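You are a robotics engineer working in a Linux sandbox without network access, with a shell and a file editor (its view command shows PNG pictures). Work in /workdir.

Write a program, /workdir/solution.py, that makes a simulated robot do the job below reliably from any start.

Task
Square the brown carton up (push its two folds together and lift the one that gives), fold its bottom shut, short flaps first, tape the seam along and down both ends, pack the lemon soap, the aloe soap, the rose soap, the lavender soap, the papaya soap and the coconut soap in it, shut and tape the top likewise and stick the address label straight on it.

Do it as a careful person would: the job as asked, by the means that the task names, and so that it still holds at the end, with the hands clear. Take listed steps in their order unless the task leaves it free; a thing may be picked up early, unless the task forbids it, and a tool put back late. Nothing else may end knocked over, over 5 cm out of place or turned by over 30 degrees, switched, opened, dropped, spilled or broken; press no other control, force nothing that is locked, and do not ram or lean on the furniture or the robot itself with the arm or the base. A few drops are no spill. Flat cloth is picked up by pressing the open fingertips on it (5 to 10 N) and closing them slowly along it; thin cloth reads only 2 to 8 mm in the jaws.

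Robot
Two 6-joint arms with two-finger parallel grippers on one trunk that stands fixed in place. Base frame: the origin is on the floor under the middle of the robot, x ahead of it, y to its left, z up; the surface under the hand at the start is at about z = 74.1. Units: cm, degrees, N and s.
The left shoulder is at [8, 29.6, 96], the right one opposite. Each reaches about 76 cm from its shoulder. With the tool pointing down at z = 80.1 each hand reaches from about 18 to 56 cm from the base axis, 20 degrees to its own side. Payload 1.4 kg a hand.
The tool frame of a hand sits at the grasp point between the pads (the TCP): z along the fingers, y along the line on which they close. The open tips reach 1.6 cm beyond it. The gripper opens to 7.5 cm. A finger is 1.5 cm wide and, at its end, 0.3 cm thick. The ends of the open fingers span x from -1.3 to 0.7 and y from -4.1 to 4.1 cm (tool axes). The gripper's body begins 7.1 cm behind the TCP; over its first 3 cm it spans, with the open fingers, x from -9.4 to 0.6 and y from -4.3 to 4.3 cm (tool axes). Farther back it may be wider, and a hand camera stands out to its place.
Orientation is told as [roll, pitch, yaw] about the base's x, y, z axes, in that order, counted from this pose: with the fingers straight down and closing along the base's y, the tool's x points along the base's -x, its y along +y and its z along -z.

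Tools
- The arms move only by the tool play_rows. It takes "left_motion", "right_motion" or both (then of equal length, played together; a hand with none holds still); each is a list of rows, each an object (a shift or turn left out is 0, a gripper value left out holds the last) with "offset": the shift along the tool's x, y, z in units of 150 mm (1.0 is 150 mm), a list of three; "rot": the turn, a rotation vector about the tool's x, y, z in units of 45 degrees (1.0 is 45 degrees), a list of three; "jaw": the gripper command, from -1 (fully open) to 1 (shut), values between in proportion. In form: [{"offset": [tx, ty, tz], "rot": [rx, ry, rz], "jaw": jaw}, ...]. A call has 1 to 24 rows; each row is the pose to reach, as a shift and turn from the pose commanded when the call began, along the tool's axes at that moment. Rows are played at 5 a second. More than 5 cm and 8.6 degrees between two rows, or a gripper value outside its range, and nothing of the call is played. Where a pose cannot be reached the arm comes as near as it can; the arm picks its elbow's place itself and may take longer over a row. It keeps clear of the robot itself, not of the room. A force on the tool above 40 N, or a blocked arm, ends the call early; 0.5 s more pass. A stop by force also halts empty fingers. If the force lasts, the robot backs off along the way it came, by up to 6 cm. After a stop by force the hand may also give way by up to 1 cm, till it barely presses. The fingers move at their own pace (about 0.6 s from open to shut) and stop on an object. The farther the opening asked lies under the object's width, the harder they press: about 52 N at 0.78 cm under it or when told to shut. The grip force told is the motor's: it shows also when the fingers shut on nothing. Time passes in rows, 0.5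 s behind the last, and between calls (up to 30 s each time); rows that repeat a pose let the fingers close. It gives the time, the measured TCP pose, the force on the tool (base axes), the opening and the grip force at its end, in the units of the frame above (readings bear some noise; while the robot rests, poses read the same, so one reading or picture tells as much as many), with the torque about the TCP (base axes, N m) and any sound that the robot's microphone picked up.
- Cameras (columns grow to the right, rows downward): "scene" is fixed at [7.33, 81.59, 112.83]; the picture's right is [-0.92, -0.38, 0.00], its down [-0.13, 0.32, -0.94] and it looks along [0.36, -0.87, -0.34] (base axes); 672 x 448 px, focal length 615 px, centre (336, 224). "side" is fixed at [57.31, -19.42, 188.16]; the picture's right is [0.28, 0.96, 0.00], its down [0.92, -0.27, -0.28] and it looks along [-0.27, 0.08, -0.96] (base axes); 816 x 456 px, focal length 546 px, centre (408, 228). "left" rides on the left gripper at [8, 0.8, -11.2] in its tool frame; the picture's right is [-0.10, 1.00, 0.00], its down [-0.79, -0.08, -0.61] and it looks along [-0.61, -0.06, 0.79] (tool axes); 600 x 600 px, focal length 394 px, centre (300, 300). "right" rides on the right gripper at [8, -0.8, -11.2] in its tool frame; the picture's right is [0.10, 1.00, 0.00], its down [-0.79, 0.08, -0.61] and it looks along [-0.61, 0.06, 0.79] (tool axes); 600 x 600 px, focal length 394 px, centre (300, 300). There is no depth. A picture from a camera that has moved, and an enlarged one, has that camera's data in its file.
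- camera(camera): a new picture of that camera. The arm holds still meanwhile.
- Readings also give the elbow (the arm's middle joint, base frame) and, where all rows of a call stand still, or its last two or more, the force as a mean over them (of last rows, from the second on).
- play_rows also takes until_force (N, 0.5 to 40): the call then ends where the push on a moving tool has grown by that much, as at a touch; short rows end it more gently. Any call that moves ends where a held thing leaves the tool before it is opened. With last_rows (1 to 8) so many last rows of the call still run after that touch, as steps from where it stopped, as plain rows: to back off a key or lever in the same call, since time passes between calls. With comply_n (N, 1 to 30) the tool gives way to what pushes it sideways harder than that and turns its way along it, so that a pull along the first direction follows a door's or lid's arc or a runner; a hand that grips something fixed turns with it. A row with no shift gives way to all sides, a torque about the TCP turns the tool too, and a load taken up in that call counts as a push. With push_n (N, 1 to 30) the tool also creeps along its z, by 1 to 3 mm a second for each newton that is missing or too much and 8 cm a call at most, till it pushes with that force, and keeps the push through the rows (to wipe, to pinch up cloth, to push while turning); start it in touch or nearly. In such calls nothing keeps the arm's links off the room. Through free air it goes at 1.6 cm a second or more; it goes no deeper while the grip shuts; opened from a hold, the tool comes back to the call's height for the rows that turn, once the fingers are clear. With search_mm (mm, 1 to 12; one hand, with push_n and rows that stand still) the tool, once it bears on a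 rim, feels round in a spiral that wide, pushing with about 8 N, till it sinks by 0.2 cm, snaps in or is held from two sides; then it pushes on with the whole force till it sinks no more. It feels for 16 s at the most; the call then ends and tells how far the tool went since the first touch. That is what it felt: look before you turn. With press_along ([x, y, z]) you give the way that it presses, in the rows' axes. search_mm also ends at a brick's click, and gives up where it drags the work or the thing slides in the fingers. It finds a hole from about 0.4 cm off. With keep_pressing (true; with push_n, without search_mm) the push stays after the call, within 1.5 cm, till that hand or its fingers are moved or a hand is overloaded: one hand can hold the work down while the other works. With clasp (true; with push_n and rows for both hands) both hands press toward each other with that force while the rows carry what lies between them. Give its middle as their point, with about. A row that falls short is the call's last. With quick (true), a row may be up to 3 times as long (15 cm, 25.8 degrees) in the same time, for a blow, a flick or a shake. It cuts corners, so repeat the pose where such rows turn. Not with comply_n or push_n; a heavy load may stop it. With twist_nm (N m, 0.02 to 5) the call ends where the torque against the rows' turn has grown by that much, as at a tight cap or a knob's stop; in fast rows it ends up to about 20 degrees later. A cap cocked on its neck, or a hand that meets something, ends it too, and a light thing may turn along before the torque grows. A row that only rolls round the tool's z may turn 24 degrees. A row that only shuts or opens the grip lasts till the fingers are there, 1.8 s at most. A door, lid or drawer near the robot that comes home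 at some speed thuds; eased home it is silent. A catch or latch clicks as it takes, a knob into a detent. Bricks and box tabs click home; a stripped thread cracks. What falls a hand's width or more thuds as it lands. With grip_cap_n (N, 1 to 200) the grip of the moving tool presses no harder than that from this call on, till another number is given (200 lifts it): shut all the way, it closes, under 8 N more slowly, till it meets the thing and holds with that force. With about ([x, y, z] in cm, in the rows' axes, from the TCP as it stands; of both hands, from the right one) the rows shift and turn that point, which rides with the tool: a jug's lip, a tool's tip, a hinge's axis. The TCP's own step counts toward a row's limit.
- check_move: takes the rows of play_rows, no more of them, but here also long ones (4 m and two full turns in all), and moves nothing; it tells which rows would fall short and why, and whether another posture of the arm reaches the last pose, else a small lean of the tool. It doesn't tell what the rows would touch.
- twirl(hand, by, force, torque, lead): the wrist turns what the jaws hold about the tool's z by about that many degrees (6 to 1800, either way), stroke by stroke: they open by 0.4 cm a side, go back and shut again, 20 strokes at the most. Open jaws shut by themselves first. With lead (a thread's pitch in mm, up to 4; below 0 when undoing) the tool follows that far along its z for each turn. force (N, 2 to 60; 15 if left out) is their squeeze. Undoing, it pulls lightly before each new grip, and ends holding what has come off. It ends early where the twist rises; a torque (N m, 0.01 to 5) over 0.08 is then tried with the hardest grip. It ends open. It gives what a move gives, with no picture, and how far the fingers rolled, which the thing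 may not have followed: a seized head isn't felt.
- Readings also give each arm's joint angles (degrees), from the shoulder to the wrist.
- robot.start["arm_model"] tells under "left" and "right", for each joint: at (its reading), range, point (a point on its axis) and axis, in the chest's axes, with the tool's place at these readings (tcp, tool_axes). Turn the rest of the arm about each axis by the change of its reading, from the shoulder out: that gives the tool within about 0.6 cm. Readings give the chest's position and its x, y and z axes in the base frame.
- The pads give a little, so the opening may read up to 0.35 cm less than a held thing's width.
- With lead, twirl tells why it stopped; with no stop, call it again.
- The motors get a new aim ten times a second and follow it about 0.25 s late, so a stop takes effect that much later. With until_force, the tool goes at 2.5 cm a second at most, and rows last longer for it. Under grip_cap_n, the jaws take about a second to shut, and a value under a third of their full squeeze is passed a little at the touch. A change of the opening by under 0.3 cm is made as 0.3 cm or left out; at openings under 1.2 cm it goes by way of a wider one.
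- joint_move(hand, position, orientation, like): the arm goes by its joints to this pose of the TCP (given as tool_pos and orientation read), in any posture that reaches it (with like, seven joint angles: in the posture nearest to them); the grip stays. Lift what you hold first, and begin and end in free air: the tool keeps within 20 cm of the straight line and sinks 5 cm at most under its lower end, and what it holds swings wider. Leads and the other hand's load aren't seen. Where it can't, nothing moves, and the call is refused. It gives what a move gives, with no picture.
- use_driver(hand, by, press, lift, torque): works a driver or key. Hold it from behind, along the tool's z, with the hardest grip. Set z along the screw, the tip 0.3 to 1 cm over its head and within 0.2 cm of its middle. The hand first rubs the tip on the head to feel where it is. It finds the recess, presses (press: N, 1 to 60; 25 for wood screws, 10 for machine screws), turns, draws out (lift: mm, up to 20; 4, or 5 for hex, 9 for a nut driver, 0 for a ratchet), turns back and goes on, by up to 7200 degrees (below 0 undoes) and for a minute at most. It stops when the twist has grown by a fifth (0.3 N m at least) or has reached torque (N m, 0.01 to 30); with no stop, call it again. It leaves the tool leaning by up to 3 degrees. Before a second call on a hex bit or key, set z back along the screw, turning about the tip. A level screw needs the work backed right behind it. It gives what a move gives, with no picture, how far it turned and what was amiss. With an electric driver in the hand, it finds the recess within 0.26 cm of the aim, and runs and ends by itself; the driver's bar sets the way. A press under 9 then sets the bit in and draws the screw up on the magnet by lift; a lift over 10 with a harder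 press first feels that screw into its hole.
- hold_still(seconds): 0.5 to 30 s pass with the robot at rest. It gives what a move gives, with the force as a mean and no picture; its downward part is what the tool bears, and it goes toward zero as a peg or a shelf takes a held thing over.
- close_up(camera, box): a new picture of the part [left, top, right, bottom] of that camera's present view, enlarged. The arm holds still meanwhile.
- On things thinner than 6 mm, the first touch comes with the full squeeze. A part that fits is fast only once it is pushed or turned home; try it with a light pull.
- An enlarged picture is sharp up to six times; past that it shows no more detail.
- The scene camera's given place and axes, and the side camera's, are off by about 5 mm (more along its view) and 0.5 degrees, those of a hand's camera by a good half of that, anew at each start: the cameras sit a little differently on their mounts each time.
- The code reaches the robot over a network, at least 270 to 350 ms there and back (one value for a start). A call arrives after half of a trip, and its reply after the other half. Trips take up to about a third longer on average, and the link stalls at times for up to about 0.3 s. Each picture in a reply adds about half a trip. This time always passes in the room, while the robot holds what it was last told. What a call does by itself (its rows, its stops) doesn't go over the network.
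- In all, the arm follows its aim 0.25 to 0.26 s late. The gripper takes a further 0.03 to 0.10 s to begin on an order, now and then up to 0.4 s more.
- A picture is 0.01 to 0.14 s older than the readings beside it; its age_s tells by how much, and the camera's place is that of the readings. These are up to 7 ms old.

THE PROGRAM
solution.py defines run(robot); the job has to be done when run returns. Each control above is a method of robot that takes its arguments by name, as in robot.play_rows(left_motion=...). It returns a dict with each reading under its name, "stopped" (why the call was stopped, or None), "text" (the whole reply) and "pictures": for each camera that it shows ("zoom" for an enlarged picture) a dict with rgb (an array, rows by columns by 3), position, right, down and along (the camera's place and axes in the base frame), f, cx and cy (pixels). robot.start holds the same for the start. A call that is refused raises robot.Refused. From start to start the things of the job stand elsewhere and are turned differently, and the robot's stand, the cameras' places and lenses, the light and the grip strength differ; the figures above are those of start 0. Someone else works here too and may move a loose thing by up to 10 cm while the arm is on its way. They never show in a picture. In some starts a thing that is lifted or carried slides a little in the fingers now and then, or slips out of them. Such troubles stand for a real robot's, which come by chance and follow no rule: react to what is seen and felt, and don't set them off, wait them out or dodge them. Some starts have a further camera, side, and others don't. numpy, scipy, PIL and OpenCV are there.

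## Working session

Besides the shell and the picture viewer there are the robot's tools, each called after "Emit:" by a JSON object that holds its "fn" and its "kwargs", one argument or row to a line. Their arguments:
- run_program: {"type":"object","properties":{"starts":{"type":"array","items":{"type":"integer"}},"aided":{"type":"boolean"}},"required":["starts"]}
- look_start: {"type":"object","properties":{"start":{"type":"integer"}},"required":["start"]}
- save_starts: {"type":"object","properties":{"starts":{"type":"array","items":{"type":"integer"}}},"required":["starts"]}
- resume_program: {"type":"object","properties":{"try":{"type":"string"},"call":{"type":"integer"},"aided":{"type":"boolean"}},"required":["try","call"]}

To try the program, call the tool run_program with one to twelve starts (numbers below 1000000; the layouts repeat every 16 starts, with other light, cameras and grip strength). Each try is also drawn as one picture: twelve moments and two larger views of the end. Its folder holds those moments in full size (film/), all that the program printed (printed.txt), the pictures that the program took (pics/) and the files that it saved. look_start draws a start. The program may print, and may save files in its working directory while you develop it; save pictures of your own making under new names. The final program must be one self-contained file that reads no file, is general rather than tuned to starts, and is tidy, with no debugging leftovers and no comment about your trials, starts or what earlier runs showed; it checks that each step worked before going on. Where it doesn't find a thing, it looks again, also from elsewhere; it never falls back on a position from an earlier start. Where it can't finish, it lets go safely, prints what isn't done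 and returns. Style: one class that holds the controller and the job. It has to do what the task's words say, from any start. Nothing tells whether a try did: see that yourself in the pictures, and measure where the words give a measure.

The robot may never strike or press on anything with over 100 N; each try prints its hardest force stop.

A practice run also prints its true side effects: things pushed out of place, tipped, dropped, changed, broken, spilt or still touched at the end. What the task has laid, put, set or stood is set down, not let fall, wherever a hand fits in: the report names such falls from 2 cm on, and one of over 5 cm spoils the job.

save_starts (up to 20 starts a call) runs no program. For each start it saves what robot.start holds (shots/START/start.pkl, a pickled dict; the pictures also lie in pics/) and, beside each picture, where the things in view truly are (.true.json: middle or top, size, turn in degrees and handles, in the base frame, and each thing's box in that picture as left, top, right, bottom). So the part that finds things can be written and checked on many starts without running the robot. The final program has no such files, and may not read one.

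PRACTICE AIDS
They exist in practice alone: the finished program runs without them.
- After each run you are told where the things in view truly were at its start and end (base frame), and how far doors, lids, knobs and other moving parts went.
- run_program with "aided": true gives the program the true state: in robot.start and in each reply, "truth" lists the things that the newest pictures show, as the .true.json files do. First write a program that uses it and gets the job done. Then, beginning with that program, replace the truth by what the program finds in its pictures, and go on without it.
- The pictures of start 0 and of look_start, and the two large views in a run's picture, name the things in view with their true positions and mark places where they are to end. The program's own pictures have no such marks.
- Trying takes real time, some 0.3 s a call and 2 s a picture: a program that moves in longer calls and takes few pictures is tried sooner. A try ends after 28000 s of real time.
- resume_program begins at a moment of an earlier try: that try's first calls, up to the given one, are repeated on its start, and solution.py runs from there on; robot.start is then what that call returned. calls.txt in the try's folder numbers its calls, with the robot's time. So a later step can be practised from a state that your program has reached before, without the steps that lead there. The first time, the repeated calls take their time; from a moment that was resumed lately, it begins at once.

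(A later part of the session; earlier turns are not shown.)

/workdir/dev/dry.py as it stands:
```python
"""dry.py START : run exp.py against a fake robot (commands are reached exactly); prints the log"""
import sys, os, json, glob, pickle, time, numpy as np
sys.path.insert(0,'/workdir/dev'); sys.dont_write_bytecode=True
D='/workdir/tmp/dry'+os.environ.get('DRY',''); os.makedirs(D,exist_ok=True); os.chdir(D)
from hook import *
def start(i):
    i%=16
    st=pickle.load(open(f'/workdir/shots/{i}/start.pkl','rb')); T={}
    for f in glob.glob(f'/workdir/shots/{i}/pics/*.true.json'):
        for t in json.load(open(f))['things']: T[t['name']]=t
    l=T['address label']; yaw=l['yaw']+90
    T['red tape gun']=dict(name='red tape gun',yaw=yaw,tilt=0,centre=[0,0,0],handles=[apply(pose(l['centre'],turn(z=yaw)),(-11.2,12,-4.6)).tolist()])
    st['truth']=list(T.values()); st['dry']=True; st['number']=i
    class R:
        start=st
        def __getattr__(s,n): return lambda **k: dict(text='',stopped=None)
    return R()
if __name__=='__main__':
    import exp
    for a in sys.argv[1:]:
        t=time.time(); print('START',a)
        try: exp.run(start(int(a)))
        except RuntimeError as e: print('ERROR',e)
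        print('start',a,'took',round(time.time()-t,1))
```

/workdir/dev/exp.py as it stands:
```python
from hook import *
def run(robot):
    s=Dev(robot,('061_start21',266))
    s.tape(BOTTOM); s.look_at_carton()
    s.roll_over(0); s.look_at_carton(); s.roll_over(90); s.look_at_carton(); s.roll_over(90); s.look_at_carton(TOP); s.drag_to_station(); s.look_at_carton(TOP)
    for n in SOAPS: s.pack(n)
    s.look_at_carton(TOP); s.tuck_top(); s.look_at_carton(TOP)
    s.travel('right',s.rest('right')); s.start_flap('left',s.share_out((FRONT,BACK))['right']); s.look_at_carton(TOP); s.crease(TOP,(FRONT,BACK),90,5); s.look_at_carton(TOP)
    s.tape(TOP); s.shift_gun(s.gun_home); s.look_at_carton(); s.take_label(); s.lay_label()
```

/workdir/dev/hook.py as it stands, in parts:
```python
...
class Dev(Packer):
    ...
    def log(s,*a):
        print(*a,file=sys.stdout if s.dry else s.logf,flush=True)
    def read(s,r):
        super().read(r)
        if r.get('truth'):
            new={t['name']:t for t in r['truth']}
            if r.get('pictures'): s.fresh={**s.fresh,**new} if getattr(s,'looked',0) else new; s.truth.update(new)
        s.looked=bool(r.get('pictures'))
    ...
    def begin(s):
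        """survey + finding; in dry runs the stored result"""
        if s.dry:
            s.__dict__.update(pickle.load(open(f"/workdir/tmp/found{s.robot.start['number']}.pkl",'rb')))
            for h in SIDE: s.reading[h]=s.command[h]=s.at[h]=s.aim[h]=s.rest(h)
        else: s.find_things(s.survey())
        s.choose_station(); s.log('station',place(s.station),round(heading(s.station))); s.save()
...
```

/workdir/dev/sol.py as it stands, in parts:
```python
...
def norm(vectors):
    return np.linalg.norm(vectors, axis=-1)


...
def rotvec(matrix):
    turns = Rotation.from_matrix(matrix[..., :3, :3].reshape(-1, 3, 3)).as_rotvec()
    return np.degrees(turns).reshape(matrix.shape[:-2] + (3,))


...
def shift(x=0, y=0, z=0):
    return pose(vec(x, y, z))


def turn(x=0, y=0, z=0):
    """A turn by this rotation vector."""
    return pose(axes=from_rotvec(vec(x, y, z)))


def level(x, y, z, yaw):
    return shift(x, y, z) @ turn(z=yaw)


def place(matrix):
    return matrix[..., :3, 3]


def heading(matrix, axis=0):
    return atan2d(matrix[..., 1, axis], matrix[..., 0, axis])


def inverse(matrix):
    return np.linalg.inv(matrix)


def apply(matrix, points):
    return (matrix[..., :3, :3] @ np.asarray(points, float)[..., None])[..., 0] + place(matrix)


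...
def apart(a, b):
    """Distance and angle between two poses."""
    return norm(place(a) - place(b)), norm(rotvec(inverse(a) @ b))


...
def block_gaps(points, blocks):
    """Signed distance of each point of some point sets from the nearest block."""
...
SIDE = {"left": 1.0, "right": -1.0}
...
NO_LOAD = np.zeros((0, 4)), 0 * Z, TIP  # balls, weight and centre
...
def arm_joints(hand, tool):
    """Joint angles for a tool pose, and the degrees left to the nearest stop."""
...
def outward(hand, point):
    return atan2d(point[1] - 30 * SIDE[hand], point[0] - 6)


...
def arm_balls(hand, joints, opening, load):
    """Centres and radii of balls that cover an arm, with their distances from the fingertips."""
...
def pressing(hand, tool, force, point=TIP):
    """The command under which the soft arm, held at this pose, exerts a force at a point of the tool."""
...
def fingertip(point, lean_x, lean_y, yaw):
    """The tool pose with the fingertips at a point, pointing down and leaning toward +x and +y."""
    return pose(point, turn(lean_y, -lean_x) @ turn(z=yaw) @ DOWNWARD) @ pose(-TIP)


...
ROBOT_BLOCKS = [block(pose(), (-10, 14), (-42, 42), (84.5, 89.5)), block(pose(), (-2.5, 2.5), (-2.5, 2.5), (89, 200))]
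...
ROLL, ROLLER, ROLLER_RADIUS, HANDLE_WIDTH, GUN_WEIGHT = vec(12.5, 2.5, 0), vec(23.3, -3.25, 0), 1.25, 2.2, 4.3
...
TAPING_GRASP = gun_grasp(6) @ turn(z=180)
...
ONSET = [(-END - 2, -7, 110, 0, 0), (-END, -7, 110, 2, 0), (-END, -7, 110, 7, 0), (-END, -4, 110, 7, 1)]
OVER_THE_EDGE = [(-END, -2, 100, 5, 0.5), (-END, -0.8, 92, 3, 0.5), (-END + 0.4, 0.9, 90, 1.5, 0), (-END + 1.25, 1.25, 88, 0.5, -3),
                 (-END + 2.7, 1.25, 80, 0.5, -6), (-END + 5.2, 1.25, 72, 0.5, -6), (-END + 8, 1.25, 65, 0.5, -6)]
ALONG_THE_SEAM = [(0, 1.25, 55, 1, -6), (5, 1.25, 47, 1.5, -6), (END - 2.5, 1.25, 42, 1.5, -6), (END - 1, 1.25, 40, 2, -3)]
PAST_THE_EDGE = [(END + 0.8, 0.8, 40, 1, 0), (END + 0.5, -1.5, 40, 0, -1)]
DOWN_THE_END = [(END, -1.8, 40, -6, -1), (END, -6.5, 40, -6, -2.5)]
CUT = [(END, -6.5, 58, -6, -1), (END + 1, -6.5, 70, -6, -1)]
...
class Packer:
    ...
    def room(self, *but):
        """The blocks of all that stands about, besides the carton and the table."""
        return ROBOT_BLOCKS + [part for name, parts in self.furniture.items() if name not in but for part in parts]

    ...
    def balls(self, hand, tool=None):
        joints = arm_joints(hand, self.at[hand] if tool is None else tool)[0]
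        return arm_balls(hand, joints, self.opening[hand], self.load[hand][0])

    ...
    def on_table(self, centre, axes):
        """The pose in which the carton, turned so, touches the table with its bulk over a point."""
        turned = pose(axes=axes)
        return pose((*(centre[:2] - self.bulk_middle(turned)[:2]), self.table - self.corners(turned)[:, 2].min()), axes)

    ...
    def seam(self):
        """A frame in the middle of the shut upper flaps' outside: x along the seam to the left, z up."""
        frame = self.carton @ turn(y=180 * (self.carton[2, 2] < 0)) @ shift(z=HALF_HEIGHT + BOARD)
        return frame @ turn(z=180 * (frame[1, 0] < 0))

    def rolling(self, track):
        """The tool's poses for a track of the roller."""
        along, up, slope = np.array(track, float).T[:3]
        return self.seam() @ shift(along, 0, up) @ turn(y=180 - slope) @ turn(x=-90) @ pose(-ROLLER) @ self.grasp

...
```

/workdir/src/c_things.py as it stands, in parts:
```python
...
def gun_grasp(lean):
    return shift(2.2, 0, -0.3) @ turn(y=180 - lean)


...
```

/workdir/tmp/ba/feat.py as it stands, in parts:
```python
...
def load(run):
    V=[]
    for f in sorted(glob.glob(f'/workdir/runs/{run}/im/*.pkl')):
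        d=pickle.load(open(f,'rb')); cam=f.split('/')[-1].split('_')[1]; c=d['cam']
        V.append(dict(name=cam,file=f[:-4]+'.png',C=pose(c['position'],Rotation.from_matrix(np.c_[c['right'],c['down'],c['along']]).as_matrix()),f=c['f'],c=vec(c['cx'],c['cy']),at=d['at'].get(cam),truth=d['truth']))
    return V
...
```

```bash
cd /workdir && cat dev/hook.py mk.py lg.sh build.py solution.py ed.py
```

```text
"""dev subclass: logging, truth, resume"""
import os, sys, pickle, time, re, types
exec(open('/workdir/build.py').read())
from sol import *
import sol
np.set_printoptions(precision=1, suppress=True, linewidth=200, legacy='1.25')
WN=['front','left','back','right']
class Dev(Packer):
    def __init__(s, robot, resume=None):
        s.n=0; s.truth={}; s.fresh={}; s.logf=open('log.txt','w'); s.dry=getattr(robot,'start').get('dry',False); s.cpu=time.process_time()
        for d in ('st','im'): os.makedirs(d,exist_ok=True)
        if resume:
            s.robot=robot; s.__dict__.update(pickle.load(open(f'/workdir/runs/{resume[0]}/st/{resume[1]}.pkl','rb'))); s.n=resume[1]
            s.fixed=pickle.load(open(f'/workdir/runs/{resume[0]}/st/fixed.pkl','rb'))
            if not s.dry: s.read(robot.start)
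        else: super().__init__(robot)
        pickle.dump(s.fixed,open('st/fixed.pkl','wb'))
        s.cams={c:{k:(v if k!='rgb' else v.shape) for k,v in p.items()} for c,p in s.fixed.items()}
    def log(s,*a):
        print(*a,file=sys.stdout if s.dry else s.logf,flush=True)
    def read(s,r):
        super().read(r)
        if r.get('truth'):
            new={t['name']:t for t in r['truth']}
            if r.get('pictures'): s.fresh={**s.fresh,**new} if getattr(s,'looked',0) else new; s.truth.update(new)
        s.looked=bool(r.get('pictures'))
    def save(s):
        pickle.dump({k:v for k,v in s.__dict__.items() if k not in('robot','logf','dry','cpu','last','log','fixed')},open(f'st/{s.n}.pkl','wb'))
    def where(s):
        f=sys._getframe(2); o=[]
        while f and len(o)<2:
            if f.f_code.co_name not in('call','play','played','move','<module>','<listcomp>','<dictcomp>'): o.append(f'{f.f_code.co_name}')
            f=f.f_back
        return '<'.join(o)
    def call(s,name,**kw):
        s.save(); r=super().call(name,**kw); s.n+=1; s.last=r
        if name not in('play_rows','camera','close_up'): s.log(f'#{s.n}',name,s.extra(r))
        return r
    def extra(s,r):
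        return ' '.join(l for l in r['text'].split('\n') if not l.startswith(('left_','right_','chest','clock','left joints','right joints','stops so')))[:150]
    def play(s,paths,**kw):
        for h,p in paths.items():
            q,m=arm_joints(h,np.array(p))
            if m.min()<2: s.log('  !! margin',h,round(m.min(),1),q[m.argmin()])
        s.heard0=s.heard
        try: super().play(paths)
        finally: s.played(paths)
    def played(s,paths):
        r=getattr(s,'last',dict(text=''))
        if s.dry: s.at=dict(s.aim); s.reading=dict(s.command); s.width=dict(s.opening)
        o=f"#{s.n} t{r.get('clock',0):.0f} {s.where()}"
        for h in paths:
            o+=f" |{h[0].upper()} {place(s.at[h])}"+(f" q{arm_joints(h,s.at[h])[0].round()}" if s.dry else f" e{place(s.at[h])-place(s.aim[h])} F{s.force[h].round().astype(int)} w{s.width[h]:.1f}")
        s.log(re.sub(r'\[ +','[',re.sub(r' +',' ',o)),re.sub('heard:.*','',s.extra(r)),s.heard[len(s.heard0):].replace('heard:',';')); s.save()
    def true_carton(s,guess=None):
        """(pose, shear, flaps) fitted to the newest truth"""
        T=s.fresh; flaps=s.flaps.copy(); shear=s.shear; P={}
        for n,t in T.items():
            w=n.split()
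            if n=='brown carton': P[FRONT]=t['centre']
            elif n.endswith(' wall'): P[WN.index(w[2])]=t['centre']; shear=180-t['now'] if w[2]=='back' else t['now']
            elif n.endswith(' flap'): k=(int(w[3]=='top'),WN.index(w[2])); P[k]=t['centre']; flaps[k]=t['now']
        M=carton_blocks(pose(),shear,flaps)
        if len(P)<3: return s.carton,shear,flaps
        a=np.array([place(M[k][0]) for k in P]); b=np.array(list(P.values()))
        R=Rotation.align_vectors(b-b.mean(0),a-a.mean(0))[0].as_matrix()
        return pose(b.mean(0)-R@a.mean(0),R),shear,flaps
    def describe(s,C,shear,flaps,known=None):
        f=lambda e:' '.join(f'{flaps[e][w]:.0f}' if known is None or f"brown carton {WN[w]} {('bottom','top')[e]} flap" in known else '?' for w in range(4))
        return f"C{place(C)} u{heading(C):.0f} z{C[2,:3]*57.3} sh{shear:.0f} bot[{f(0)}] top[{f(1)}]"
    def keep(s,p,cam,tag):
        name=f'im/{s.n:03d}_{cam}_{tag}'
        cv2.imwrite(name+'.png',p['rgb'][:,:,::-1])
        pickle.dump(dict(cam={k:v for k,v in p.items() if k!='rgb' and np.size(v)<100},truth=s.fresh,at=dict(s.at),width=dict(s.width),carton=s.true_carton() if s.fresh else None),open(name+'.pkl','wb'))
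    def shot(s,cam,at=None,radius=20,tag='',take=False):
        if s.dry: s.n+=1; return
        if cam=='side' and cam not in s.cams: cam='scene'
        if cam in SIDE or radius is None: p=s.call('camera',camera=cam)['pictures'][cam]
        else:
            at=place(s.carton)+3*Z if at is None else at
            c=s.cams[cam]; d=np.asarray(at)-c['position']; z=d@c['along']
            u=c['cx']+c['f']*(d@c['right'])/z; v=c['cy']+c['f']*(d@c['down'])/z
            H,W=c['rgb'][:2]; h=min(c['f']*radius/z,H/2); w=h*W/H
            u=np.clip(u,w,W-w); v=np.clip(v,h,H-h)
            p=s.call('close_up',camera=cam,box=[int(u-w),int(v-h),int(u+w),int(v+h)])['pictures']['zoom']
        s.keep(p,cam,tag)
        if s.fresh:
            st=s.true_carton(); g=s.fresh.get('red tape gun')
            if take: s.carton,s.shear,s.flaps=st
            s.log(f'#{s.n} shot {cam} {tag}:',s.describe(*st,s.fresh) if st[0] is not None else '',f"G{g['centre']} y{g['yaw']} t{g['tilt']}" if g and g['tilt']>1 else '',*[f"{n}{t['centre']}{t.get('size','')}" for n,t in s.fresh.items() if 'tape' in n and 'gun' not in n])
        s.save(); return p
    def true_gun(s):
        g=s.truth['red tape gun']
        if len(s.load['right'][0])==0: return pose(g['handles'][0],turn(z=g['yaw']))
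        G=s.at['right']@inverse(s.grasp)
        if s.dry: return G
        G=pose(g['handles'][0],G)
        def res(w):
            T=G@turn(*w)
            return np.r_[(apply(T,(9.3,1.8,0))-g['centre'])/.05,(np.degrees(np.arccos(T[2,2]))-g['tilt'])/.3,wrap(heading(T)-g['yaw'])*norm(T[:2,0])/.3,w/10]
        return G@turn(*least_squares(res,np.zeros(3)).x)
    gauge=np.zeros(3); lean_on_truth=True
    def pack_views(s,views,tag):
        out=[]
        for v in views:
            out.append(SimpleNamespace(**{**v.__dict__,'maps':{},'rgb':cv2.imencode('.png',v.rgb)[1],'free':cv2.imencode('.png',np.minimum(v.free,255).astype(np.uint8))[1]}))
        return out
    def see(s,camera,*a,**k):
        if s.dry: return None
        v=super().see(camera,*a,**k); s.save(); v.n=s.n; return v
    def true_thing(s,name):
        t=s.truth.get({'gun':'red tape gun','label':'address label'}.get(name,name+' soap'))
        if t is None: return None
        if name=='gun': return np.r_[t['handles'][0]+s.gauge+vec(.45,.15,0)@turn(z=t['yaw'])[:3,:3].T,t['yaw']]
        return np.r_[t['centre']+s.gauge+Z*(t['size'][2]/2 if name in SOAPS else -.15),t['yaw']+90]
    def sought(s,name,values,quality,views):
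        t=s.true_thing(name)
        s.log(f'#{s.n} SEEK',name,values,f'q{quality:.2f}','' if t is None else f'err{values[:3]-t[:3]} {wrap(values[3]-t[3],180):.1f}')
        if len(views)<12: pickle.dump(dict(views=s.pack_views(views,name),name=name,values=values,true=t),open(f'st/seek{s.n}.pkl','wb'))
    def seek(s,name,views,guess,spans):
        if s.dry: return s.note(name,guess)
        return super().seek(name,views,guess,spans)
    def fit_carton(s,views,spans,end=None):
        if s.dry: return True
        s._before=(s.carton,s.shear,s.flaps.copy(),spans,end)
        ok=super().fit_carton(views,spans,end)
        return ok or bool(s.truth and s.lean_on_truth)
    def fitted(s,views,quality):
        st=None; o=''
        if s.truth:
            fresh=s.fresh
            if 'leaflet' not in s.found: s.fresh=s.truth
            st=s.true_carton(); s.fresh=fresh
            if 'leaflet' not in s.found: s.gauge=place(s.carton)-place(st[0]); s.log('gauge',s.gauge)
            st=(pose(s.gauge)@st[0],*st[1:]); d,a=apart(st[0],s.carton); end=s._before[4]
            df=np.zeros(0) if end is None else (s.flaps-st[2])[end]
            o=f'err{place(s.carton)-place(st[0])} {a:.1f} sh{s.shear-st[1]:.0f} f{df.round()}'
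            if d>1.2 or a>5 or abs(s.shear-st[1])>6 or (abs(df)>15).any():
                o+=' BAD'
                if s.lean_on_truth: s.carton,s.shear,s.flaps=st
        s.log(f'#{s.n} FIT q{quality:.2f}',s.describe(s.carton,s.shear,s.flaps),o)
        pickle.dump(dict(views=s.pack_views(views,''),before=s._before,after=(s.carton,s.shear,s.flaps),true=st),open(f'st/fit{s.n}.pkl','wb')); s.save()
    def begin(s):
        """survey + finding; in dry runs the stored result"""
        if s.dry:
            s.__dict__.update(pickle.load(open(f"/workdir/tmp/found{s.robot.start['number']}.pkl",'rb')))
            for h in SIDE: s.reading[h]=s.command[h]=s.at[h]=s.aim[h]=s.rest(h)
        else: s.find_things(s.survey())
        s.choose_station(); s.log('station',place(s.station),round(heading(s.station))); s.save()
    def why(s,hand,tools,other=None,panels=None):
        c,r,_=s.balls(hand,tools); c2,r2,_=s.balls(OTHER[hand],other); q,m=arm_joints(hand,tools)
        g={n:(block_gaps(c,b)-r).min() for n,b in {**s.furniture,'robot':ROBOT_BLOCKS,'table':[s.top()]}.items()}
        g['arms']=(norm(c[...,:,None,:]-c2[...,None,:,:])-r[:,None]-r2).min(); g['carton']=(block_gaps(c,panels or s.panels())-r).min()
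        return f"m{m.min():.0f}@{m.argmin()}{q[m.argmin()].round()} "+' '.join(f'{n} {v:.1f}' for n,v in g.items() if v<2)
    def resisted(s,*a): return 9 if s.dry else super().resisted(*a)
    def holds(s,*a): return s.dry or super().holds(*a)
    def gun_log(s,track):
        if s.dry: s.heard='rip snap'; return
        if not s.truth: return
        S=s.seam(); log=s.log; s.log=lambda *a:0; s.shot('scene',apply(S,(track[-1][0],0,0)),12,'tape'); del s.log
        st=s.true_carton(); old=s.carton; s.carton=st[0]; T=s.seam(); s.carton=old
        g=inverse(T)@s.true_gun()@shift(.45,.15)
        s.log(f'#{s.n} GUN',vec(*track[-1]),'roller',apply(g,ROLLER),'believed',apply(inverse(S)@s.at['right']@inverse(s.grasp),ROLLER),'slope',round(atan2d(-g[2,0],-g[0,0])),'axis',g[[0,2],2]*57,'carton moved',place(T)+s.gauge-place(S),round(heading(T)-heading(S)))
"""mk.py RUN CALL 'from text' ['to text'] : exp.py = the part of exp_full.py from that text on, resumed"""
import sys
s=open('/workdir/dev/exp_full.py').read(); a=s.index(sys.argv[3]); b=s.index(sys.argv[4],a) if len(sys.argv)>4 else len(s)
open('/workdir/dev/exp.py','w').write(f"from hook import *\ndef run(robot):\n    s=Dev(robot,('{sys.argv[1]}',{sys.argv[2]}))\n    "+s[a:b]+'\n')
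#!/bin/bash
# lg.sh RUNDIR FROM [TO] [PATTERN-to-drop] : compact log lines between two call numbers
d=$(ls -d /workdir/runs/$1* | tail -1)
awk -v a=$2 -v b=${3:-9999} '{ if (match($0,/^#[0-9]+/)) n=substr($0,2,RLENGTH-1)+0; if (n>=a && n<=b) print }' $d/log.txt | grep -vE "${4:-travel<|hold_still|settle<}" | sed -E 's/ +/ /g; s/\[ /[/g; s/ \]/]/g; s/([0-9])\.([] ])/\1\2/g; s/-0([] ])/0\1/g; s/ (top|bot)\[(\? \? \? \?|0 0 0 0)\]//g; s/ z\[0 0 -?57.3\]//; s/ f\[\]//; s/<run//' | cut -c1-${CUT:-200}
"""build.py : concatenates src/*.py into dev/sol.py"""
import glob, os
parts=[open(f).read().rstrip('\n') for f in sorted(glob.glob('/workdir/src/[a-z]_*.py'))]
out=parts[0]
for p in parts[1:]: out+=('\n\n' if p.startswith('    ') else '\n\n\n')+p
if open('/workdir/dev/sol.py').read()!=out+'\n':
    with open(f'/workdir/dev/sol.{os.getpid()}','w') as f: f.write(out+'\n')
    os.replace(f'/workdir/dev/sol.{os.getpid()}','/workdir/dev/sol.py')
import sys; sys.path.insert(0,'/workdir/dev'); sys.dont_write_bytecode=True
def run(robot):
    import exp, shutil, traceback
    shutil.copy('/workdir/dev/exp.py','exp_copy.py')
    exp.run(robot)
"""tiny edit helper: from ed import sub ; sub('g','old','new')"""
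import glob
def sub(f,old,new,count=1):
    p=f if '/' in f else glob.glob(f'/workdir/src/{f}_*.py')[0]; s=open(p).read()
    assert s.count(old)>=1,('missing',f,old[:60])
    assert count==0 or s.count(old)==count,('count',s.count(old),old[:60])
    open(p,'w').write(s.replace(old,new))
```

```bash
cd /workdir && cat tmp/hold.py; cat > tmp/g1.py <<'E'
import sys; sys.path.insert(0,'/workdir/dev')
from hook import *
d=pickle.load(open('/workdir/runs/062_start21/st/300.pkl','rb'))
d1=pickle.load(open('/workdir/runs/062_start21/st/301.pkl','rb'))
def gap(L,R,ol=0,orr=0):
    c,r,_=arm_balls('left',arm_joints('left',L)[0],ol,NO_LOAD[0]); c2,r2,_=arm_balls('right',arm_joints('right',R)[0],orr,NO_LOAD[0])
    g=norm(c[:,None]-c2[None])-r[:,None]-r2; i,j=np.unravel_index(g.argmin(),g.shape)
    return round(g.min(),1),i-len(c),j-len(c2),c[i],c2[j]
for k in('command','reading','at'): print(k,gap(d[k]['left'],d[k]['right']),arm_joints('left',d[k]['left'])[0],arm_joints('right',d[k]['right'])[0])
print(gap(d1['command']['left'],d1['command']['right']),apart(d1['command']['right'],d['command']['right']))
for n in range(300,316):
    try: e=pickle.load(open(f'/workdir/runs/061_start21/st/{n}.pkl','rb'))
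    except: continue
    print(n,gap(e['command']['left'],e['command']['right']))
E
OMP_NUM_THREADS=1 python3 tmp/g1.py; tail -3 runs/062_start21/calls.txt | cut -c1-600
```

```text
import sys; sys.path.insert(0,'/workdir/dev')
from dry import *
s=Dev(start(8)); s.begin(); s.save=lambda:0
for k in('leaflet','soap board',*SOAPS): s.furniture[k]=[]
s.grasp=TAPING_GRASP; s.load['right']=(np.c_[apply(inverse(s.grasp),GUN_BALLS[:,:3]),GUN_BALLS[:,3]],GUN_WEIGHT*Z,apply(inverse(s.grasp),ROLL)); s.opening['right']=2.2
cur=[]; s.log=lambda *a: cur.append(a)
s.shear=90.; s.flaps[:]=90
for up in (0,8):
 for x,y in((37,-7),(39.6,-3.3),(34,-7),(34,-10),(41,-9)):
  o=f'{up} {x} {y}:'
  for yaw in (105,111,117,123):
    s.station=vec(x,y,s.table); s.carton=shift(z=up)@s.on_table(s.station,turn(z=yaw))
    tr=ONSET+OVER_THE_EDGE+ALONG_THE_SEAM+CUT
    T=s.rolling(tr); f=np.array(tr)[:,3:4]*s.seam()[:3,0]+np.array(tr)[:,4:5]*Z
    C=pressing('right',pressing('right',T,f,apply(inverse(s.grasp),ROLLER)),*s.load['right'][1:])
    m=min(arm_joints('right',T)[1].min(),arm_joints('right',C)[1].min())
    c,r,_=s.balls('right',np.r_[T,C]); g=(block_gaps(c,ROBOT_BLOCKS)-r).min()
    sp=apply(s.seam(),(9,-6.5,0)); st=s.plan_touch('left',sp,s.rolling([OVER_THE_EDGE[-1], *ALONG_THE_SEAM[::2], CUT[-1]]))
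    c2,r2,_=s.balls('left',pose(sp)@st); b=(norm(c[10:,:,None]-c2)-r[:,None]-r2).min()
    o+=f' |{yaw} m{m:.0f} g{g:.1f} b{b:.1f} {cur[-1][-2].round().astype(int)}'
  print(re.sub(' +',' ',o),flush=True)
command (2.1, -8, -37, array([ 23. ,  23.9, 116.4]), array([ 18.9,  18. , 117. ])) [19.6 38.2 85.6 60.1 60.2 92.9] [ 83.8  14.7 101.3 -22.6 148.8 -42.8]
reading (2.5, -8, -37, array([ 21.7,  24.4, 117.5]), array([ 19.2,  17.6, 115.3])) [19.7 34.2 83.2 59.5 50.3 92.7] [ 83.1  14.  104.2 -21.4 146.8 -38.4]
at (2.2, -8, -37, array([ 21.2,  24.4, 117.8]), array([ 19.,  18., 115.])) [20.2 33.  85.2 56.6 50.9 92.5] [ 83.4  14.9 103.7 -22.1 147.2 -41. ]
(1.6, -8, -37, array([ 23. ,  23.9, 116.4]), array([ 18.9,  18.6, 116.2])) (0.37059884800863035, 4.549798517236622)
300 (6.0, -10, -19, array([ 15.4,  26.9, 106.3]), array([ 18.6,  15.5, 104.3]))
301 (6.0, -10, -19, array([ 15.4,  26.9, 106.3]), array([ 18.6,  15.5, 104.3]))
302 (5.6, -11, -48, array([ 40.8,   4. , 102.4]), array([ 34.3,   2.2, 106.4]))
303 (5.6, -11, -48, array([ 40.8,   4. , 102.4]), array([ 34.3,   2.2, 106.4]))
304 (7.4, -3, -47, array([ 32.9,  20.8, 116.9]), array([ 30.9,   9.6, 119.8]))
305 (9.5, -3, -48, array([ 32.9,  20.8, 116.9]), array([ 31.1,   8.8, 123.5]))
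306 (9.5, -3, -48, array([ 32.9,  20.8, 116.9]), array([ 31.1,   8.8, 123.5]))
307 (9.5, -4, -48, array([ 34.5,  21.8, 120.2]), array([ 31.1,   8.8, 123.5]))
308 (45.4, -48, -10, array([41.4,  3.8, 99. ]), array([ 10.1, -33.6, 108.5]))
309 (46.7, -48, -10, array([41.4,  3.8, 99. ]), array([ 10.7, -36. , 107.7]))
310 (47.0, -48, -10, array([41.4,  3.8, 99. ]), array([ 11.6, -37.3, 106.8]))
311 (47.0, -48, -10, array([41.4,  3.8, 99. ]), array([ 11.7, -37.4, 106.7]))
312 (47.2, -48, -10, array([41.4,  3.8, 99. ]), array([ 12.1, -37.9, 106.3]))
313 (47.2, -48, -10, array([41.4,  3.8, 99. ]), array([ 12.1, -37.9, 106.3]))
314 (47.2, -48, -10, array([41.4,  3.8, 99. ]), array([ 12.1, -37.9, 106.3]))
315 (46.9, -48, -10, array([41.4,  3.8, 99. ]), array([ 11.1, -36.6, 107.3]))
299 657.5 s play_rows
300 657.8 s close_up
301 659.0 s play_rows
```

```bash
cd /workdir && cat dev/dry.py dryall.sh brief.sh; cat > tmp/g2.py <<'E'
import sys; sys.path.insert(0,'/workdir/dev')
from hook import *
import glob
res=[]
for f in glob.glob('/workdir/runs/0[56]*/st/[0-9]*.pkl'):
    try: d=pickle.load(open(f,'rb')); d['command']
    except Exception: continue
    for h in SIDE:
        c,r,_=arm_balls(h,arm_joints(h,d['command'][h])[0],0,NO_LOAD[0]); g=block_gaps(c,ROBOT_BLOCKS)-r
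        res.append((round(float(g.min()),1),f[14:],h,g.argmin()-48,c[g.argmin()]))
for r in sorted(res,key=lambda r:r[0])[:8]: print(r)
E
OMP_NUM_THREADS=1 python3 tmp/g2.py
```

```text
"""dry.py START : run exp.py against a fake robot (commands are reached exactly); prints the log"""
import sys, os, json, glob, pickle, time, numpy as np
sys.path.insert(0,'/workdir/dev'); sys.dont_write_bytecode=True
D='/workdir/tmp/dry'+os.environ.get('DRY',''); os.makedirs(D,exist_ok=True); os.chdir(D)
from hook import *
def start(i):
    i%=16
    st=pickle.load(open(f'/workdir/shots/{i}/start.pkl','rb')); T={}
    for f in glob.glob(f'/workdir/shots/{i}/pics/*.true.json'):
        for t in json.load(open(f))['things']: T[t['name']]=t
    l=T['address label']; yaw=l['yaw']+90
    T['red tape gun']=dict(name='red tape gun',yaw=yaw,tilt=0,centre=[0,0,0],handles=[apply(pose(l['centre'],turn(z=yaw)),(-11.2,12,-4.6)).tolist()])
    st['truth']=list(T.values()); st['dry']=True; st['number']=i
    class R:
        start=st
        def __getattr__(s,n): return lambda **k: dict(text='',stopped=None)
    return R()
if __name__=='__main__':
    import exp
    for a in sys.argv[1:]:
        t=time.time(); print('START',a)
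        try: exp.run(start(int(a)))
        except RuntimeError as e: print('ERROR',e)
        print('start',a,'took',round(time.time()-t,1))
#!/bin/bash
# dryall.sh PATTERN : dry run of all layouts; matching log lines joined per layout
export OMP_NUM_THREADS=1; cd /workdir; python3 build.py
DRY=a python3 dev/dry.py ${A:-0 1 2 3 4 5 6 7} > tmp/dry_a.txt 2>&1 &
DRY=b python3 dev/dry.py ${B:-8 9 10 11 12 13 14 15} > tmp/dry_b.txt 2>&1; wait
cat tmp/dry_a.txt tmp/dry_b.txt | grep -E "^START|ERROR|Error|!!|$1" | sed -E 's/ +/ /g; s/\[ /[/g' | tr '\n' ';' | sed 's/START/\n/g'; echo
#!/bin/bash
sed -E 's/(pinch|fold|touch|clasp) (l|r)[a-z]+( [0-9])? \[[^]]*\]/\1 \2\3/g; s/carry ([a-z]{3})[a-z]* \[[^]]*\]/\1/g; s/;[a-z]+( [lr])?( [0-9])? [0-2]\.[0-9]//g; s/ !! margin (l|r)[a-z]+/!\1/g' | cut -c1-${1:-600}
(1.4, '059_start21/st/94.pkl', 'left', -7, array([17.1,  4.9, 93.8]))
(1.7, '059_start21/st/89.pkl', 'left', -7, array([17.1,  4.7, 94.1]))
(1.7, '059_start21/st/91.pkl', 'left', -7, array([17.1,  4.7, 94.1]))
(1.7, '059_start21/st/93.pkl', 'left', -7, array([17.1,  4.7, 94.1]))
(1.7, '059_start21/st/92.pkl', 'left', -7, array([17.1,  4.7, 94.1]))
(1.7, '059_start21/st/90.pkl', 'left', -7, array([17.1,  4.7, 94.1]))
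(1.8, '058_start25/st/102.pkl', 'left', -20, array([ 15.9, -14. ,  92.9]))
(1.8, '058_start25/st/100.pkl', 'left', -20, array([ 15.9, -14. ,  92.9]))
```

```bash
cd /workdir && cat > tmp/hold.py <<'E'
import sys; sys.path.insert(0,'/workdir/dev')
from dry import *
st=[]
for i in range(16):
    s=Dev(start(i)); s.log=lambda *a:0; s.save=lambda:0; s.begin(); st.append(f'{i}:{place(s.station)[:2].round().astype(int)}{heading(s.station):.0f} z{s.table:.1f}')
print(*st)
s.grasp=TAPING_GRASP; s.load['right']=(np.c_[apply(inverse(s.grasp),GUN_BALLS[:,:3]),GUN_BALLS[:,3]],GUN_WEIGHT*Z,apply(inverse(s.grasp),ROLL)); s.opening.update(right=0,left=0)
s.shear=90.; s.flaps[:]=90
for up in (0,8):
 for x,y in((39,-9),(39.6,-3.3),(35,-7),(35,-10),(42,-9)):
  o=f'{up} {x} {y}:'
  for yaw in (113,117,121,125):
    s.carton=shift(z=up)@s.on_table(vec(x,y,0),turn(z=yaw))
    tr=ONSET+OVER_THE_EDGE+ALONG_THE_SEAM+PAST_THE_EDGE+DOWN_THE_END+CUT
    T=s.rolling(tr); f=np.array(tr)[:,3:4]*s.seam()[:3,0]+np.array(tr)[:,4:5]*Z
    C=pressing('right',pressing('right',T,f,apply(inverse(s.grasp),ROLLER)),*s.load['right'][1:])
    m=min(arm_joints('right',T)[1].min(),arm_joints('right',C)[1].min())
    c,r,_=s.balls('right',np.r_[T,C]); g=(block_gaps(c,ROBOT_BLOCKS)-r).min()
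    o+=f' |{yaw} m{m:.0f} g{g:.1f} b'
    for lean in (-40,-60):
        sp=apply(s.seam(),(9,-6.5,0)); H=fingertip(sp,-10,lean,outward('left',sp)+105); H=np.array([H,pressing('left',H,-13*Z)])
        c2,r2,_=s.balls('left',H[:,None]); b=(norm(c[10:,:,None]-c2[:,:,None])-r[:,None]-r2).min()
        o+=f'{b:.1f} '
    o+=f"{arm_joints('left',H)[1].min():.0f}"
  print(re.sub(' +',' ',o),flush=True)
E
OMP_NUM_THREADS=1 python3 tmp/hold.py
```

```text
0:[39 -9]117 z74.4 1:[39 -9]117 z75.2 2:[39 -9]117 z75.4 3:[41 -4]124 z74.3 4:[38 -9]117 z75.3 5:[39 -9]117 z74.9 6:[39 -9]117 z75.4 7:[39 -9]117 z73.8 8:[39 -9]117 z73.5 9:[39 -9]117 z73.6 10:[39 -9]117 z74.9 11:[ 39 -12]115 z75.1 12:[39 -5]120 z74.8 13:[39 -9]118 z74.7 14:[39 -8]118 z75.1 15:[39 -9]118 z75.6
0 39 -9: |113 m18 g3.2 b-1.4 -0.5 28 |117 m20 g2.4 b0.2 0.3 28 |121 m22 g1.5 b0.6 1.0 28 |125 m25 g0.8 b1.2 2.4 28
0 39.6 -3.3: |113 m17 g3.3 b-4.6 -3.7 27 |117 m20 g2.4 b-2.8 -2.6 27 |121 m22 g1.7 b-2.3 -2.3 27 |125 m25 g0.9 b-1.7 -0.9 27
0 35 -7: |113 m12 g0.4 b-1.6 -1.6 27 |117 m14 g-0.2 b-0.7 -0.9 27 |121 m17 g-1.3 b0.2 0.5 28 |125 m19 g-2.3 b1.0 2.3 28
0 35 -10: |113 m12 g0.4 b0.1 0.1 28 |117 m14 g-0.2 b0.3 0.8 28 |121 m16 g-1.3 b0.6 2.2 28 |125 m18 g-2.3 b0.7 2.7 29
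0 42 -9: |113 m21 g5.0 b-1.7 -1.8 28 |117 m24 g4.2 b-1.1 -0.7 28 |121 m27 g3.5 b0.2 0.9 28 |125 m29 g2.9 b1.5 2.3 28
8 39 -9: |113 m18 g3.2 b-1.6 -1.0 28 |117 m20 g2.4 b-0.9 0.1 28 |121 m22 g1.7 b0.0 1.1 28 |125 m25 g0.7 b1.5 2.6 28
8 39.6 -3.3: |113 m17 g3.1 b-4.7 -3.7 27 |117 m20 g2.5 b-3.2 -3.0 27 |121 m22 g1.6 b-3.1 -2.1 27 |125 m25 g1.0 b-1.8 -0.7 27
8 35 -7: |113 m12 g0.7 b-1.7 -1.5 27 |117 m14 g-0.2 b-1.3 -0.7 27 |121 m17 g-1.2 b-0.2 0.6 28 |125 m19 g-2.4 b1.3 2.2 28
8 35 -10: |113 m12 g0.8 b-0.6 0.2 28 |117 m14 g-0.2 b0.1 1.1 28 |121 m17 g-1.3 b0.8 2.4 28 |125 m19 g-2.3 b1.1 2.7 29
8 42 -9: |113 m21 g4.9 b-3.0 -2.1 28 |117 m24 g4.3 b-1.4 -0.4 28 |121 m27 g3.6 b-0.4 0.8 28 |125 m29 g2.8 b0.9 2.1 28
```

```bash
cd /workdir && python3 - <<'E'
s=open('tmp/hold.py').read()
s=s.replace("for up in (0,8):","for up in (0,):").replace("for x,y in((39,-9),(39.6,-3.3),(35,-7),(35,-10),(42,-9)):","for x,y in((41,-8),(42,-6),(44,-4),(46,-2),(44,-7),(41,-11)):").replace("(113,117,121,125)","(125,129,133,137,141)").replace("(-40,-60)","(-60,)")
s=s.replace("""st.append(f'{i}:{place(s.station)[:2].round().astype(int)}{heading(s.station):.0f} z{s.table:.1f}')""","""st.append(f"{i}: leaflet {s.found['leaflet'][[0,1,3]].round().astype(int)} edge {s.found['table edge'][0]:.0f} gaps "+' '.join(f"{block_gaps(apply(level(x,y,s.table,w),vec(*np.meshgrid(np.linspace(-11.5,11.5,5),np.linspace(-8.5,8.5,3)),.6).reshape(-1,3)),s.room()).min():.1f}" for x,y,w in((41,-8,128),(42,-6,131),(44,-4,135),(46,-2,139)))+'\\n')""")
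open('tmp/hold.py','w').write(s)
E
OMP_NUM_THREADS=1 python3 tmp/hold.py
```

```text
0: leaflet [ 59  -7 -20] edge 19 gaps 2.1 1.3 -0.6 -0.6
 1: leaflet [65 -6 -4] edge 26 gaps 9.6 8.6 6.7 4.8
 2: leaflet [59 -5 -1] edge 20 gaps 3.7 2.6 0.6 1.0
 3: leaflet [70 -3 -1] edge 29 gaps -0.6 0.4 1.9 4.0
 4: leaflet [56 -2 -7] edge 15 gaps 0.1 0.5 1.8 0.4
 5: leaflet [ 62 -22  -4] edge 24 gaps 2.2 0.2 -0.6 -0.6
 6: leaflet [69 -6 -9] edge 27 gaps 8.0 6.1 4.4 3.0
 7: leaflet [64 -7 -5] edge 24 gaps 8.7 7.8 5.9 4.1
 8: leaflet [65 -5 -2] edge 25 gaps 4.9 6.5 6.4 4.4
 9: leaflet [ 60 -10   3] edge 20 gaps 5.1 3.8 1.5 0.3
 10: leaflet [ 57  -7 -10] edge 18 gaps 1.8 1.1 0.1 1.5
 11: leaflet [ 56 -22  -6] edge 16 gaps 1.0 0.5 -0.6 -0.6
 12: leaflet [56  0 -2] edge 17 gaps 0.3 0.4 1.2 0.7
 13: leaflet [62 -2  2] edge 22 gaps 2.8 4.6 3.6 1.4
 14: leaflet [60 -4 -2] edge 24 gaps 2.7 3.5 1.4 0.2
 15: leaflet [64 -4  2] edge 28 gaps 9.2 8.0 5.7 3.5

0 41 -8: |125 m28 g2.1 b1.7 27 |129 m28 g1.4 b3.1 27 |133 m25 g0.8 b3.4 28 |137 m22 g0.3 b3.4 28 |141 m19 g-0.4 b3.5 28
0 42 -6: |125 m29 g2.7 b0.5 27 |129 m31 g2.1 b1.9 27 |133 m28 g1.5 b3.4 27 |137 m25 g0.9 b3.4 27 |141 m21 g0.6 b3.5 27
0 44 -4: |125 m31 g3.7 b-0.2 27 |129 m34 g3.2 b0.9 27 |133 m31 g2.8 b2.3 27 |137 m27 g2.4 b3.4 27 |141 m24 g2.0 b3.5 27
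0 46 -2: |125 m33 g4.7 b-1.6 28 |129 m36 g4.2 b-0.2 28 |133 m33 g3.9 b1.1 28 |137 m30 g3.6 b2.8 28 |141 m27 g3.4 b3.5 27
0 44 -7: |125 m32 g4.0 b1.1 27 |129 m30 g3.6 b2.6 27 |133 m27 g3.1 b3.4 27 |137 m24 g2.6 b3.4 27 |141 m20 g2.6 b3.5 27
0 41 -11: |125 m26 g2.3 b3.2 27 |129 m23 g1.6 b3.4 27 |133 m21 g1.1 b3.4 27 |137 m18 g0.3 b3.4 27 |141 m15 g-0.3 b3.5 27
```

```bash
cd /workdir && cat > tmp/hold.py <<'E'
import sys; sys.path.insert(0,'/workdir/dev')
from dry import *
s=Dev(start(5)); s.log=lambda *a:0; s.save=lambda:0; s.begin()
s.opening.update(right=0,left=0); s.shear=90.; s.flaps[:]=90
for gl in (6,-6,-18):
 s.grasp=gun_grasp(gl)@turn(z=180); s.load['right']=(np.c_[apply(inverse(s.grasp),GUN_BALLS[:,:3]),GUN_BALLS[:,3]],GUN_WEIGHT*Z,apply(inverse(s.grasp),ROLL))
 for x,y,yaws in((39,-9,(117,121,125)),(39,-5,(121,125,129)),(42,-4,(125,129,133)),(39,-13,(113,117,121))):
  o=f'{gl} {x} {y}:'
  for yaw in yaws:
   ms=[];gs=[];bs=[];b2=[]
   for z in (5.5,13.1):
    s.carton=level(x,y,s.table+z,yaw)
    tr=ONSET+OVER_THE_EDGE+ALONG_THE_SEAM+PAST_THE_EDGE+DOWN_THE_END+CUT
    T=s.rolling(tr); f=np.array(tr)[:,3:4]*s.seam()[:3,0]+np.array(tr)[:,4:5]*Z
    C=pressing('right',pressing('right',T,f,apply(inverse(s.grasp),ROLLER)),*s.load['right'][1:])
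    q,m=arm_joints('right',np.r_[T,C]); k=m.argmin(); ms.append((m.min(),k%len(T),np.minimum(q[k]-JOINT_RANGE[:,0],JOINT_RANGE[:,1]-q[k]).argmin()+1))
    c,r,_=s.balls('right',np.r_[T,C]); gs.append((block_gaps(c,ROBOT_BLOCKS)-r).min())
    sp=apply(s.seam(),(9,-6.5,0)); H=fingertip(sp,-10,-60,outward('left',sp)+105); H=np.array([H,pressing('left',H,-13*Z)])
    c2,r2,_=s.balls('left',H[:,None]); b=(norm(c[10:,:,None]-c2[:,:,None])-r[:,None]-r2).min((0,1,3)); bs.append(b[38:49].min()); b2.append(np.r_[b[:38],b[49:]].min())
   o+=' |%d m%.0f@%dJ%d'%(yaw,*min(ms))+f' g{min(gs):.1f} gun{min(bs):.1f} arm{min(b2):.1f}'
  print(re.sub(' +',' ',o),flush=True)
E
OMP_NUM_THREADS=1 python3 tmp/hold.py
```

```text
6 39 -9: |117 m20@17J5 g2.4 gun-0.2 arm1.4 |121 m22@17J5 g1.5 gun1.0 arm3.4 |125 m25@17J5 g0.7 gun2.4 arm5.3
6 39 -5: |121 m22@17J5 g1.4 gun-1.4 arm0.8 |125 m24@17J5 g0.6 gun0.1 arm2.6 |129 m27@17J5 g-0.1 gun1.9 arm4.5
6 42 -4: |125 m28@17J5 g2.5 gun-0.7 arm1.7 |129 m31@17J5 g1.9 gun0.8 arm3.6 |133 m30@3J5 g1.3 gun2.5 arm5.5
6 39 -13: |113 m18@17J5 g3.5 gun0.2 arm1.8 |117 m21@17J5 g2.6 gun2.1 arm3.6 |121 m23@17J5 g1.8 gun2.6 arm5.6
-6 39 -9: |117 m3@0J4 g2.7 gun-0.2 arm3.4 |121 m5@0J4 g2.1 gun0.9 arm5.1 |125 m7@0J4 g1.5 gun2.4 arm5.9
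-6 39 -5: |121 m4@0J4 g1.9 gun-1.4 arm2.5 |125 m6@0J4 g1.2 gun0.2 arm4.3 |129 m8@0J4 g0.6 gun2.0 arm5.7
-6 42 -4: |125 m10@0J4 g2.9 gun-0.5 arm3.3 |129 m12@18J4 g2.7 gun0.9 arm4.4 |133 m9@18J4 g2.3 gun2.7 arm5.7
-6 39 -13: |113 m2@0J4 g2.7 gun0.3 arm3.1 |117 m4@0J4 g2.7 gun2.0 arm4.6 |121 m4@18J4 g2.4 gun2.8 arm5.4
-18 39 -9: |117 m-25@1J4 g-0.6 gun-0.0 arm4.2 |121 m-22@1J4 g-0.5 gun1.2 arm5.6 |125 m-20@1J4 g-0.4 gun2.7 arm6.1
-18 39 -5: |121 m-22@1J4 g-0.5 gun-1.2 arm3.5 |125 m-19@1J4 g-0.4 gun0.5 arm4.5 |129 m-17@1J4 g-0.3 gun2.0 arm5.7
-18 42 -4: |125 m-15@1J4 g-0.3 gun-0.5 arm3.4 |129 m-12@1J4 g-0.2 gun1.2 arm4.6 |133 m-10@20J4 g-0.2 gun2.8 arm5.9
-18 39 -13: |113 m-27@1J4 g-0.6 gun0.4 arm3.4 |117 m-25@1J4 g-0.5 gun2.1 arm4.9 |121 m-22@1J4 g-0.4 gun2.7 arm5.5
```

```bash
cd /workdir && cat > dev/exp.py <<'E'
from hook import *
def run(robot):
    s=Dev(robot,('061_start21',266)); s.grasp=TAPING_GRASP; s.opening.update(right=0,left=0); s.flaps[:]=90
    def rows(h,P):
        st=inverse(s.command[h])@np.array(P)
        return [{"offset": o.tolist(), "rot": r.tolist()} for o,r in zip(place(st)/15,rotvec(st)/45)]
    for x,y,yaw in [(39,-9,122),(38,-9,122),(37,-9,122),(36,-9,122),(35,-9,122),(34,-9,122),(33,-9,122),(31,-9,122),(39,-7,122),(39,-6,122),(39,-5,122),(39,-4,122),(42,-4,129),(42,-2,129)]:
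      for z in (5.5,13.1):
        s.carton=level(x,y,s.table+z,yaw)
        tr=[ONSET[0]]+OVER_THE_EDGE[::2]+ALONG_THE_SEAM+PAST_THE_EDGE+DOWN_THE_END+CUT
        T=s.rolling(tr); f=np.array(tr)[:,3:4]*s.seam()[:3,0]+np.array(tr)[:,4:5]*Z
        C=pressing('right',pressing('right',T,f,apply(inverse(s.grasp),ROLLER)),GUN_WEIGHT*Z,apply(inverse(s.grasp),ROLL))
        c,r,_=s.balls('right',C); g=(block_gaps(c,ROBOT_BLOCKS)-r).min(1)
        sp=apply(s.seam(),(9,-6.5,0)); H=pressing('left',fingertip(sp,-10,-60,outward('left',sp)+105),-13*Z)
        c2,r2,_=s.balls('left',H); b=(norm(c[:,:,None]-c2)-r[:,None]-r2).min((1,2))
        t=robot.check_move(right_motion=rows('right',C),left_motion=rows('left',[H]*len(C)))['text']
        s.log(x,y,yaw,z,f'g{g.min():.1f}@{g.argmin()+1} b{b.min():.1f}@{b.argmin()+1}',t[:170].replace('\n',' '))
E
```

```text
(no output)
```

Emit:
{"fn": "resume_program", "kwargs": {
  "try": "061_start21",
  "call": 266,
  "aided": true
}}

```text
start 21: the program ran to its end; ended at 584 s after 28 calls; force stops 0; side effects: none; picture: runs/063_start21/film.png
truly, at the start (base frame, cm): brown carton middle [44.4, -14.1, 75.0], turned -109.0 degrees; lemon soap middle [59.7, 28.3, 77.4], turned -178.0 degrees; brown carton inside top [40.2, -12.6, 83.2], turned -109.0 degrees; aloe soap middle [50.2, 28.0, 77.4], turned -178.0 degrees; rose soap middle [60.0, 18.2, 77.4], turned -178.0 degrees; lavender soap middle [50.5, 17.9, 77.4], turned -178.0 degrees; papaya soap middle [60.3, 8.2, 77.4], turned -178.0 degrees; coconut soap middle [50.8, 7.9, 77.4], turned -178.0 degrees; address label middle [45.0, -67.9, 83.4], turned -80.0 degrees; brown carton front bottom flap middle [35.8, -11.0, 75.0], turned to 0.0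 degrees (shut 90.0, open 0.0); brown carton left bottom flap middle [37.2, -8.3, 75.7], turned to 0.0 degrees (shut 90.0, open 0.0); brown carton back bottom flap middle [30.5, -26.1, 75.9], turned to 0.0 degrees (shut 90.0, open 0.0); brown carton left wall middle [45.4, -11.2, 75.7], turned to 2.0 degrees (shut 90.0, open 0.0); brown carton right bottom flap middle [29.8, -29.1, 75.3], turned to -0.0 degrees (shut 90.0, open 0.0); brown carton back wall middle [39.1, -29.2, 75.9], turned to 178.0 degrees (shut 90.0, open 0.0); brown carton right wall middle [38.1, -32.0, 75.3], turned to 2.0 degrees (shut 90.0, open 0.0)
truly, at the end (base frame, cm): brown carton middle [32.4, -13.6, 88.0], turned -61.0 degrees; lemon soap middle [59.7, 28.3, 77.4], turned -178.0 degrees; brown carton inside top [39.6, -9.7, 92.4], turned -61.0 degrees; aloe soap middle [50.2, 28.0, 77.4], turned -178.0 degrees; rose soap middle [60.0, 18.2, 77.4], turned -178.0 degrees; lavender soap middle [50.5, 17.9, 77.4], turned -178.0 degrees; papaya soap middle [60.3, 8.2, 77.4], turned -178.0 degrees; coconut soap middle [50.8, 7.9, 77.4], turned -178.0 degrees; address label middle [45.0, -67.9, 83.4], turned -80.0 degrees; red tape gun middle [39.4, -52.7, 78.8], turned 31.0 degrees; packing tool board middle [42.4, -61.8, 75.4], turned -80.0 degrees; label feeder middle [47.6, -67.4, 79.7], turned -80.0 degrees; brown carton left bottom flap middle [36.2, -3.6, 92.1], turned to 97.3 degrees (shut 90.0, open 0.0); brown carton left wall middle [34.3, 0.0, 88.0], turned to 88.6 degrees (shut 90.0, open 0.0); brown carton back bottom flap middle [44.1, -7.6, 95.6], turned to 51.7 degrees (shut 90.0, open 0.0); brown carton front bottom flap middle [35.1, -12.2, 95.7], turned to 48.1 degrees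 (shut 90.0, open 0.0)
truly, parts that move: brown carton front bottom flap turns from 90 (shut) to 0 (open) degrees: 0 at the start, 0 to 48.1 on the way, 48.1 at the end; brown carton left bottom flap turns from 90 (shut) to 0 (open) degrees: 0 at the start, 0 to 97.3 on the way, 97.3 at the end; brown carton back bottom flap turns from 90 (shut) to 0 (open) degrees: 0 at the start, 0 to 51.7 on the way, 51.7 at the end; brown carton left wall turns from 90 (shut) to 0 (open) degrees: 2 at the start, 2 to 88.6 on the way, 88.6 at the end; brown carton right bottom flap turns from 90 (shut) to 0 (open) degrees: -0 at the start, -0 to -0 on the way, -0 at the end; brown carton back wall turns from 90 (shut) to 0 (open) degrees: 178 at the start, 178 to 178 on the way, 178 at the end; brown carton right wall turns from 90 (shut) to 0 (open) degrees: 2 at the start, 2 to 2 on the way, 2 at the end
```

```bash
cd /workdir && cat runs/063*/log.txt | cut -c1-200
```

```text
39 -9 122 5.5 g1.3@10 b4.2@10 every row is in reach
39 -9 122 13.1 g1.4@10 b4.1@11 every row is in reach
38 -9 122 5.5 g0.7@10 b4.2@11 every row is in reach
38 -9 122 13.1 g0.7@10 b4.2@11 every row is in reach
37 -9 122 5.5 g-0.0@10 b4.3@11 every row is in reach
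37 -9 122 13.1 g-0.0@10 b4.4@11 every row is in reach
36 -9 122 5.5 g-0.8@10 b4.5@11 every row is in reach
36 -9 122 13.1 g-0.8@10 b4.6@11 every row is in reach
35 -9 122 5.5 g-1.6@10 b4.6@11 every row is in reach
35 -9 122 13.1 g-1.6@10 b4.9@11 every row is in reach
34 -9 122 5.5 g-2.4@10 b4.9@11 every row is in reach
34 -9 122 13.1 g-2.4@10 b5.1@11 every row is in reach
33 -9 122 5.5 g-3.2@10 b5.2@11 every row is in reach
33 -9 122 13.1 g-3.2@10 b5.4@11 every row is in reach
31 -9 122 5.5 g-4.5@10 b5.0@14 right hand would fall short: row 9, 10, 11, 12, 13 (row 9: the arm would meet the robot's body; short by 2.2 cm and 3.0 degrees; another posture of the arm reaches the l
31 -9 122 13.1 g-4.3@10 b5.3@14 right hand would fall short: row 9, 10, 11, 12, 13 (row 9: the arm would meet the robot's body; short by 2.1 cm and 3.0 degrees; another posture of the arm reaches the 
39 -7 122 5.5 g1.3@10 b2.8@11 every row is in reach
39 -7 122 13.1 g1.2@10 b2.9@11 every row is in reach
39 -6 122 5.5 g1.2@10 b2.1@11 every row is in reach
39 -6 122 13.1 g1.2@10 b2.3@11 every row is in reach
39 -5 122 5.5 g1.2@10 b1.4@11 right hand would fall short: row 11, 12, 13, 14 (row 11: the arm would meet the other arm; short by 2.8 cm and 2.0 degrees; another posture of the arm reaches the last po
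39 -5 122 13.1 g1.2@10 b1.8@11 every row is in reach
39 -4 122 5.5 g1.2@10 b0.7@11 right hand would fall short: row 10, 11, 12, 13, 14 (row 10: the arm would meet the other arm; short by 0.5 cm and 2.0 degrees; another posture of the arm reaches the las
39 -4 122 13.1 g1.2@10 b1.2@11 right hand would fall short: row 10, 12, 13, 14 (row 10: the arm would meet the other arm; short by 0.6 cm and 3.0 degrees; another posture of the arm reaches the last p
42 -4 129 5.5 g1.9@10 b3.7@11 every row is in reach
42 -4 129 13.1 g1.9@10 b4.4@11 every row is in reach
42 -2 129 5.5 g1.8@10 b2.4@11 every row is in reach
42 -2 129 13.1 g1.8@10 b3.3@11 every row is in reach
```

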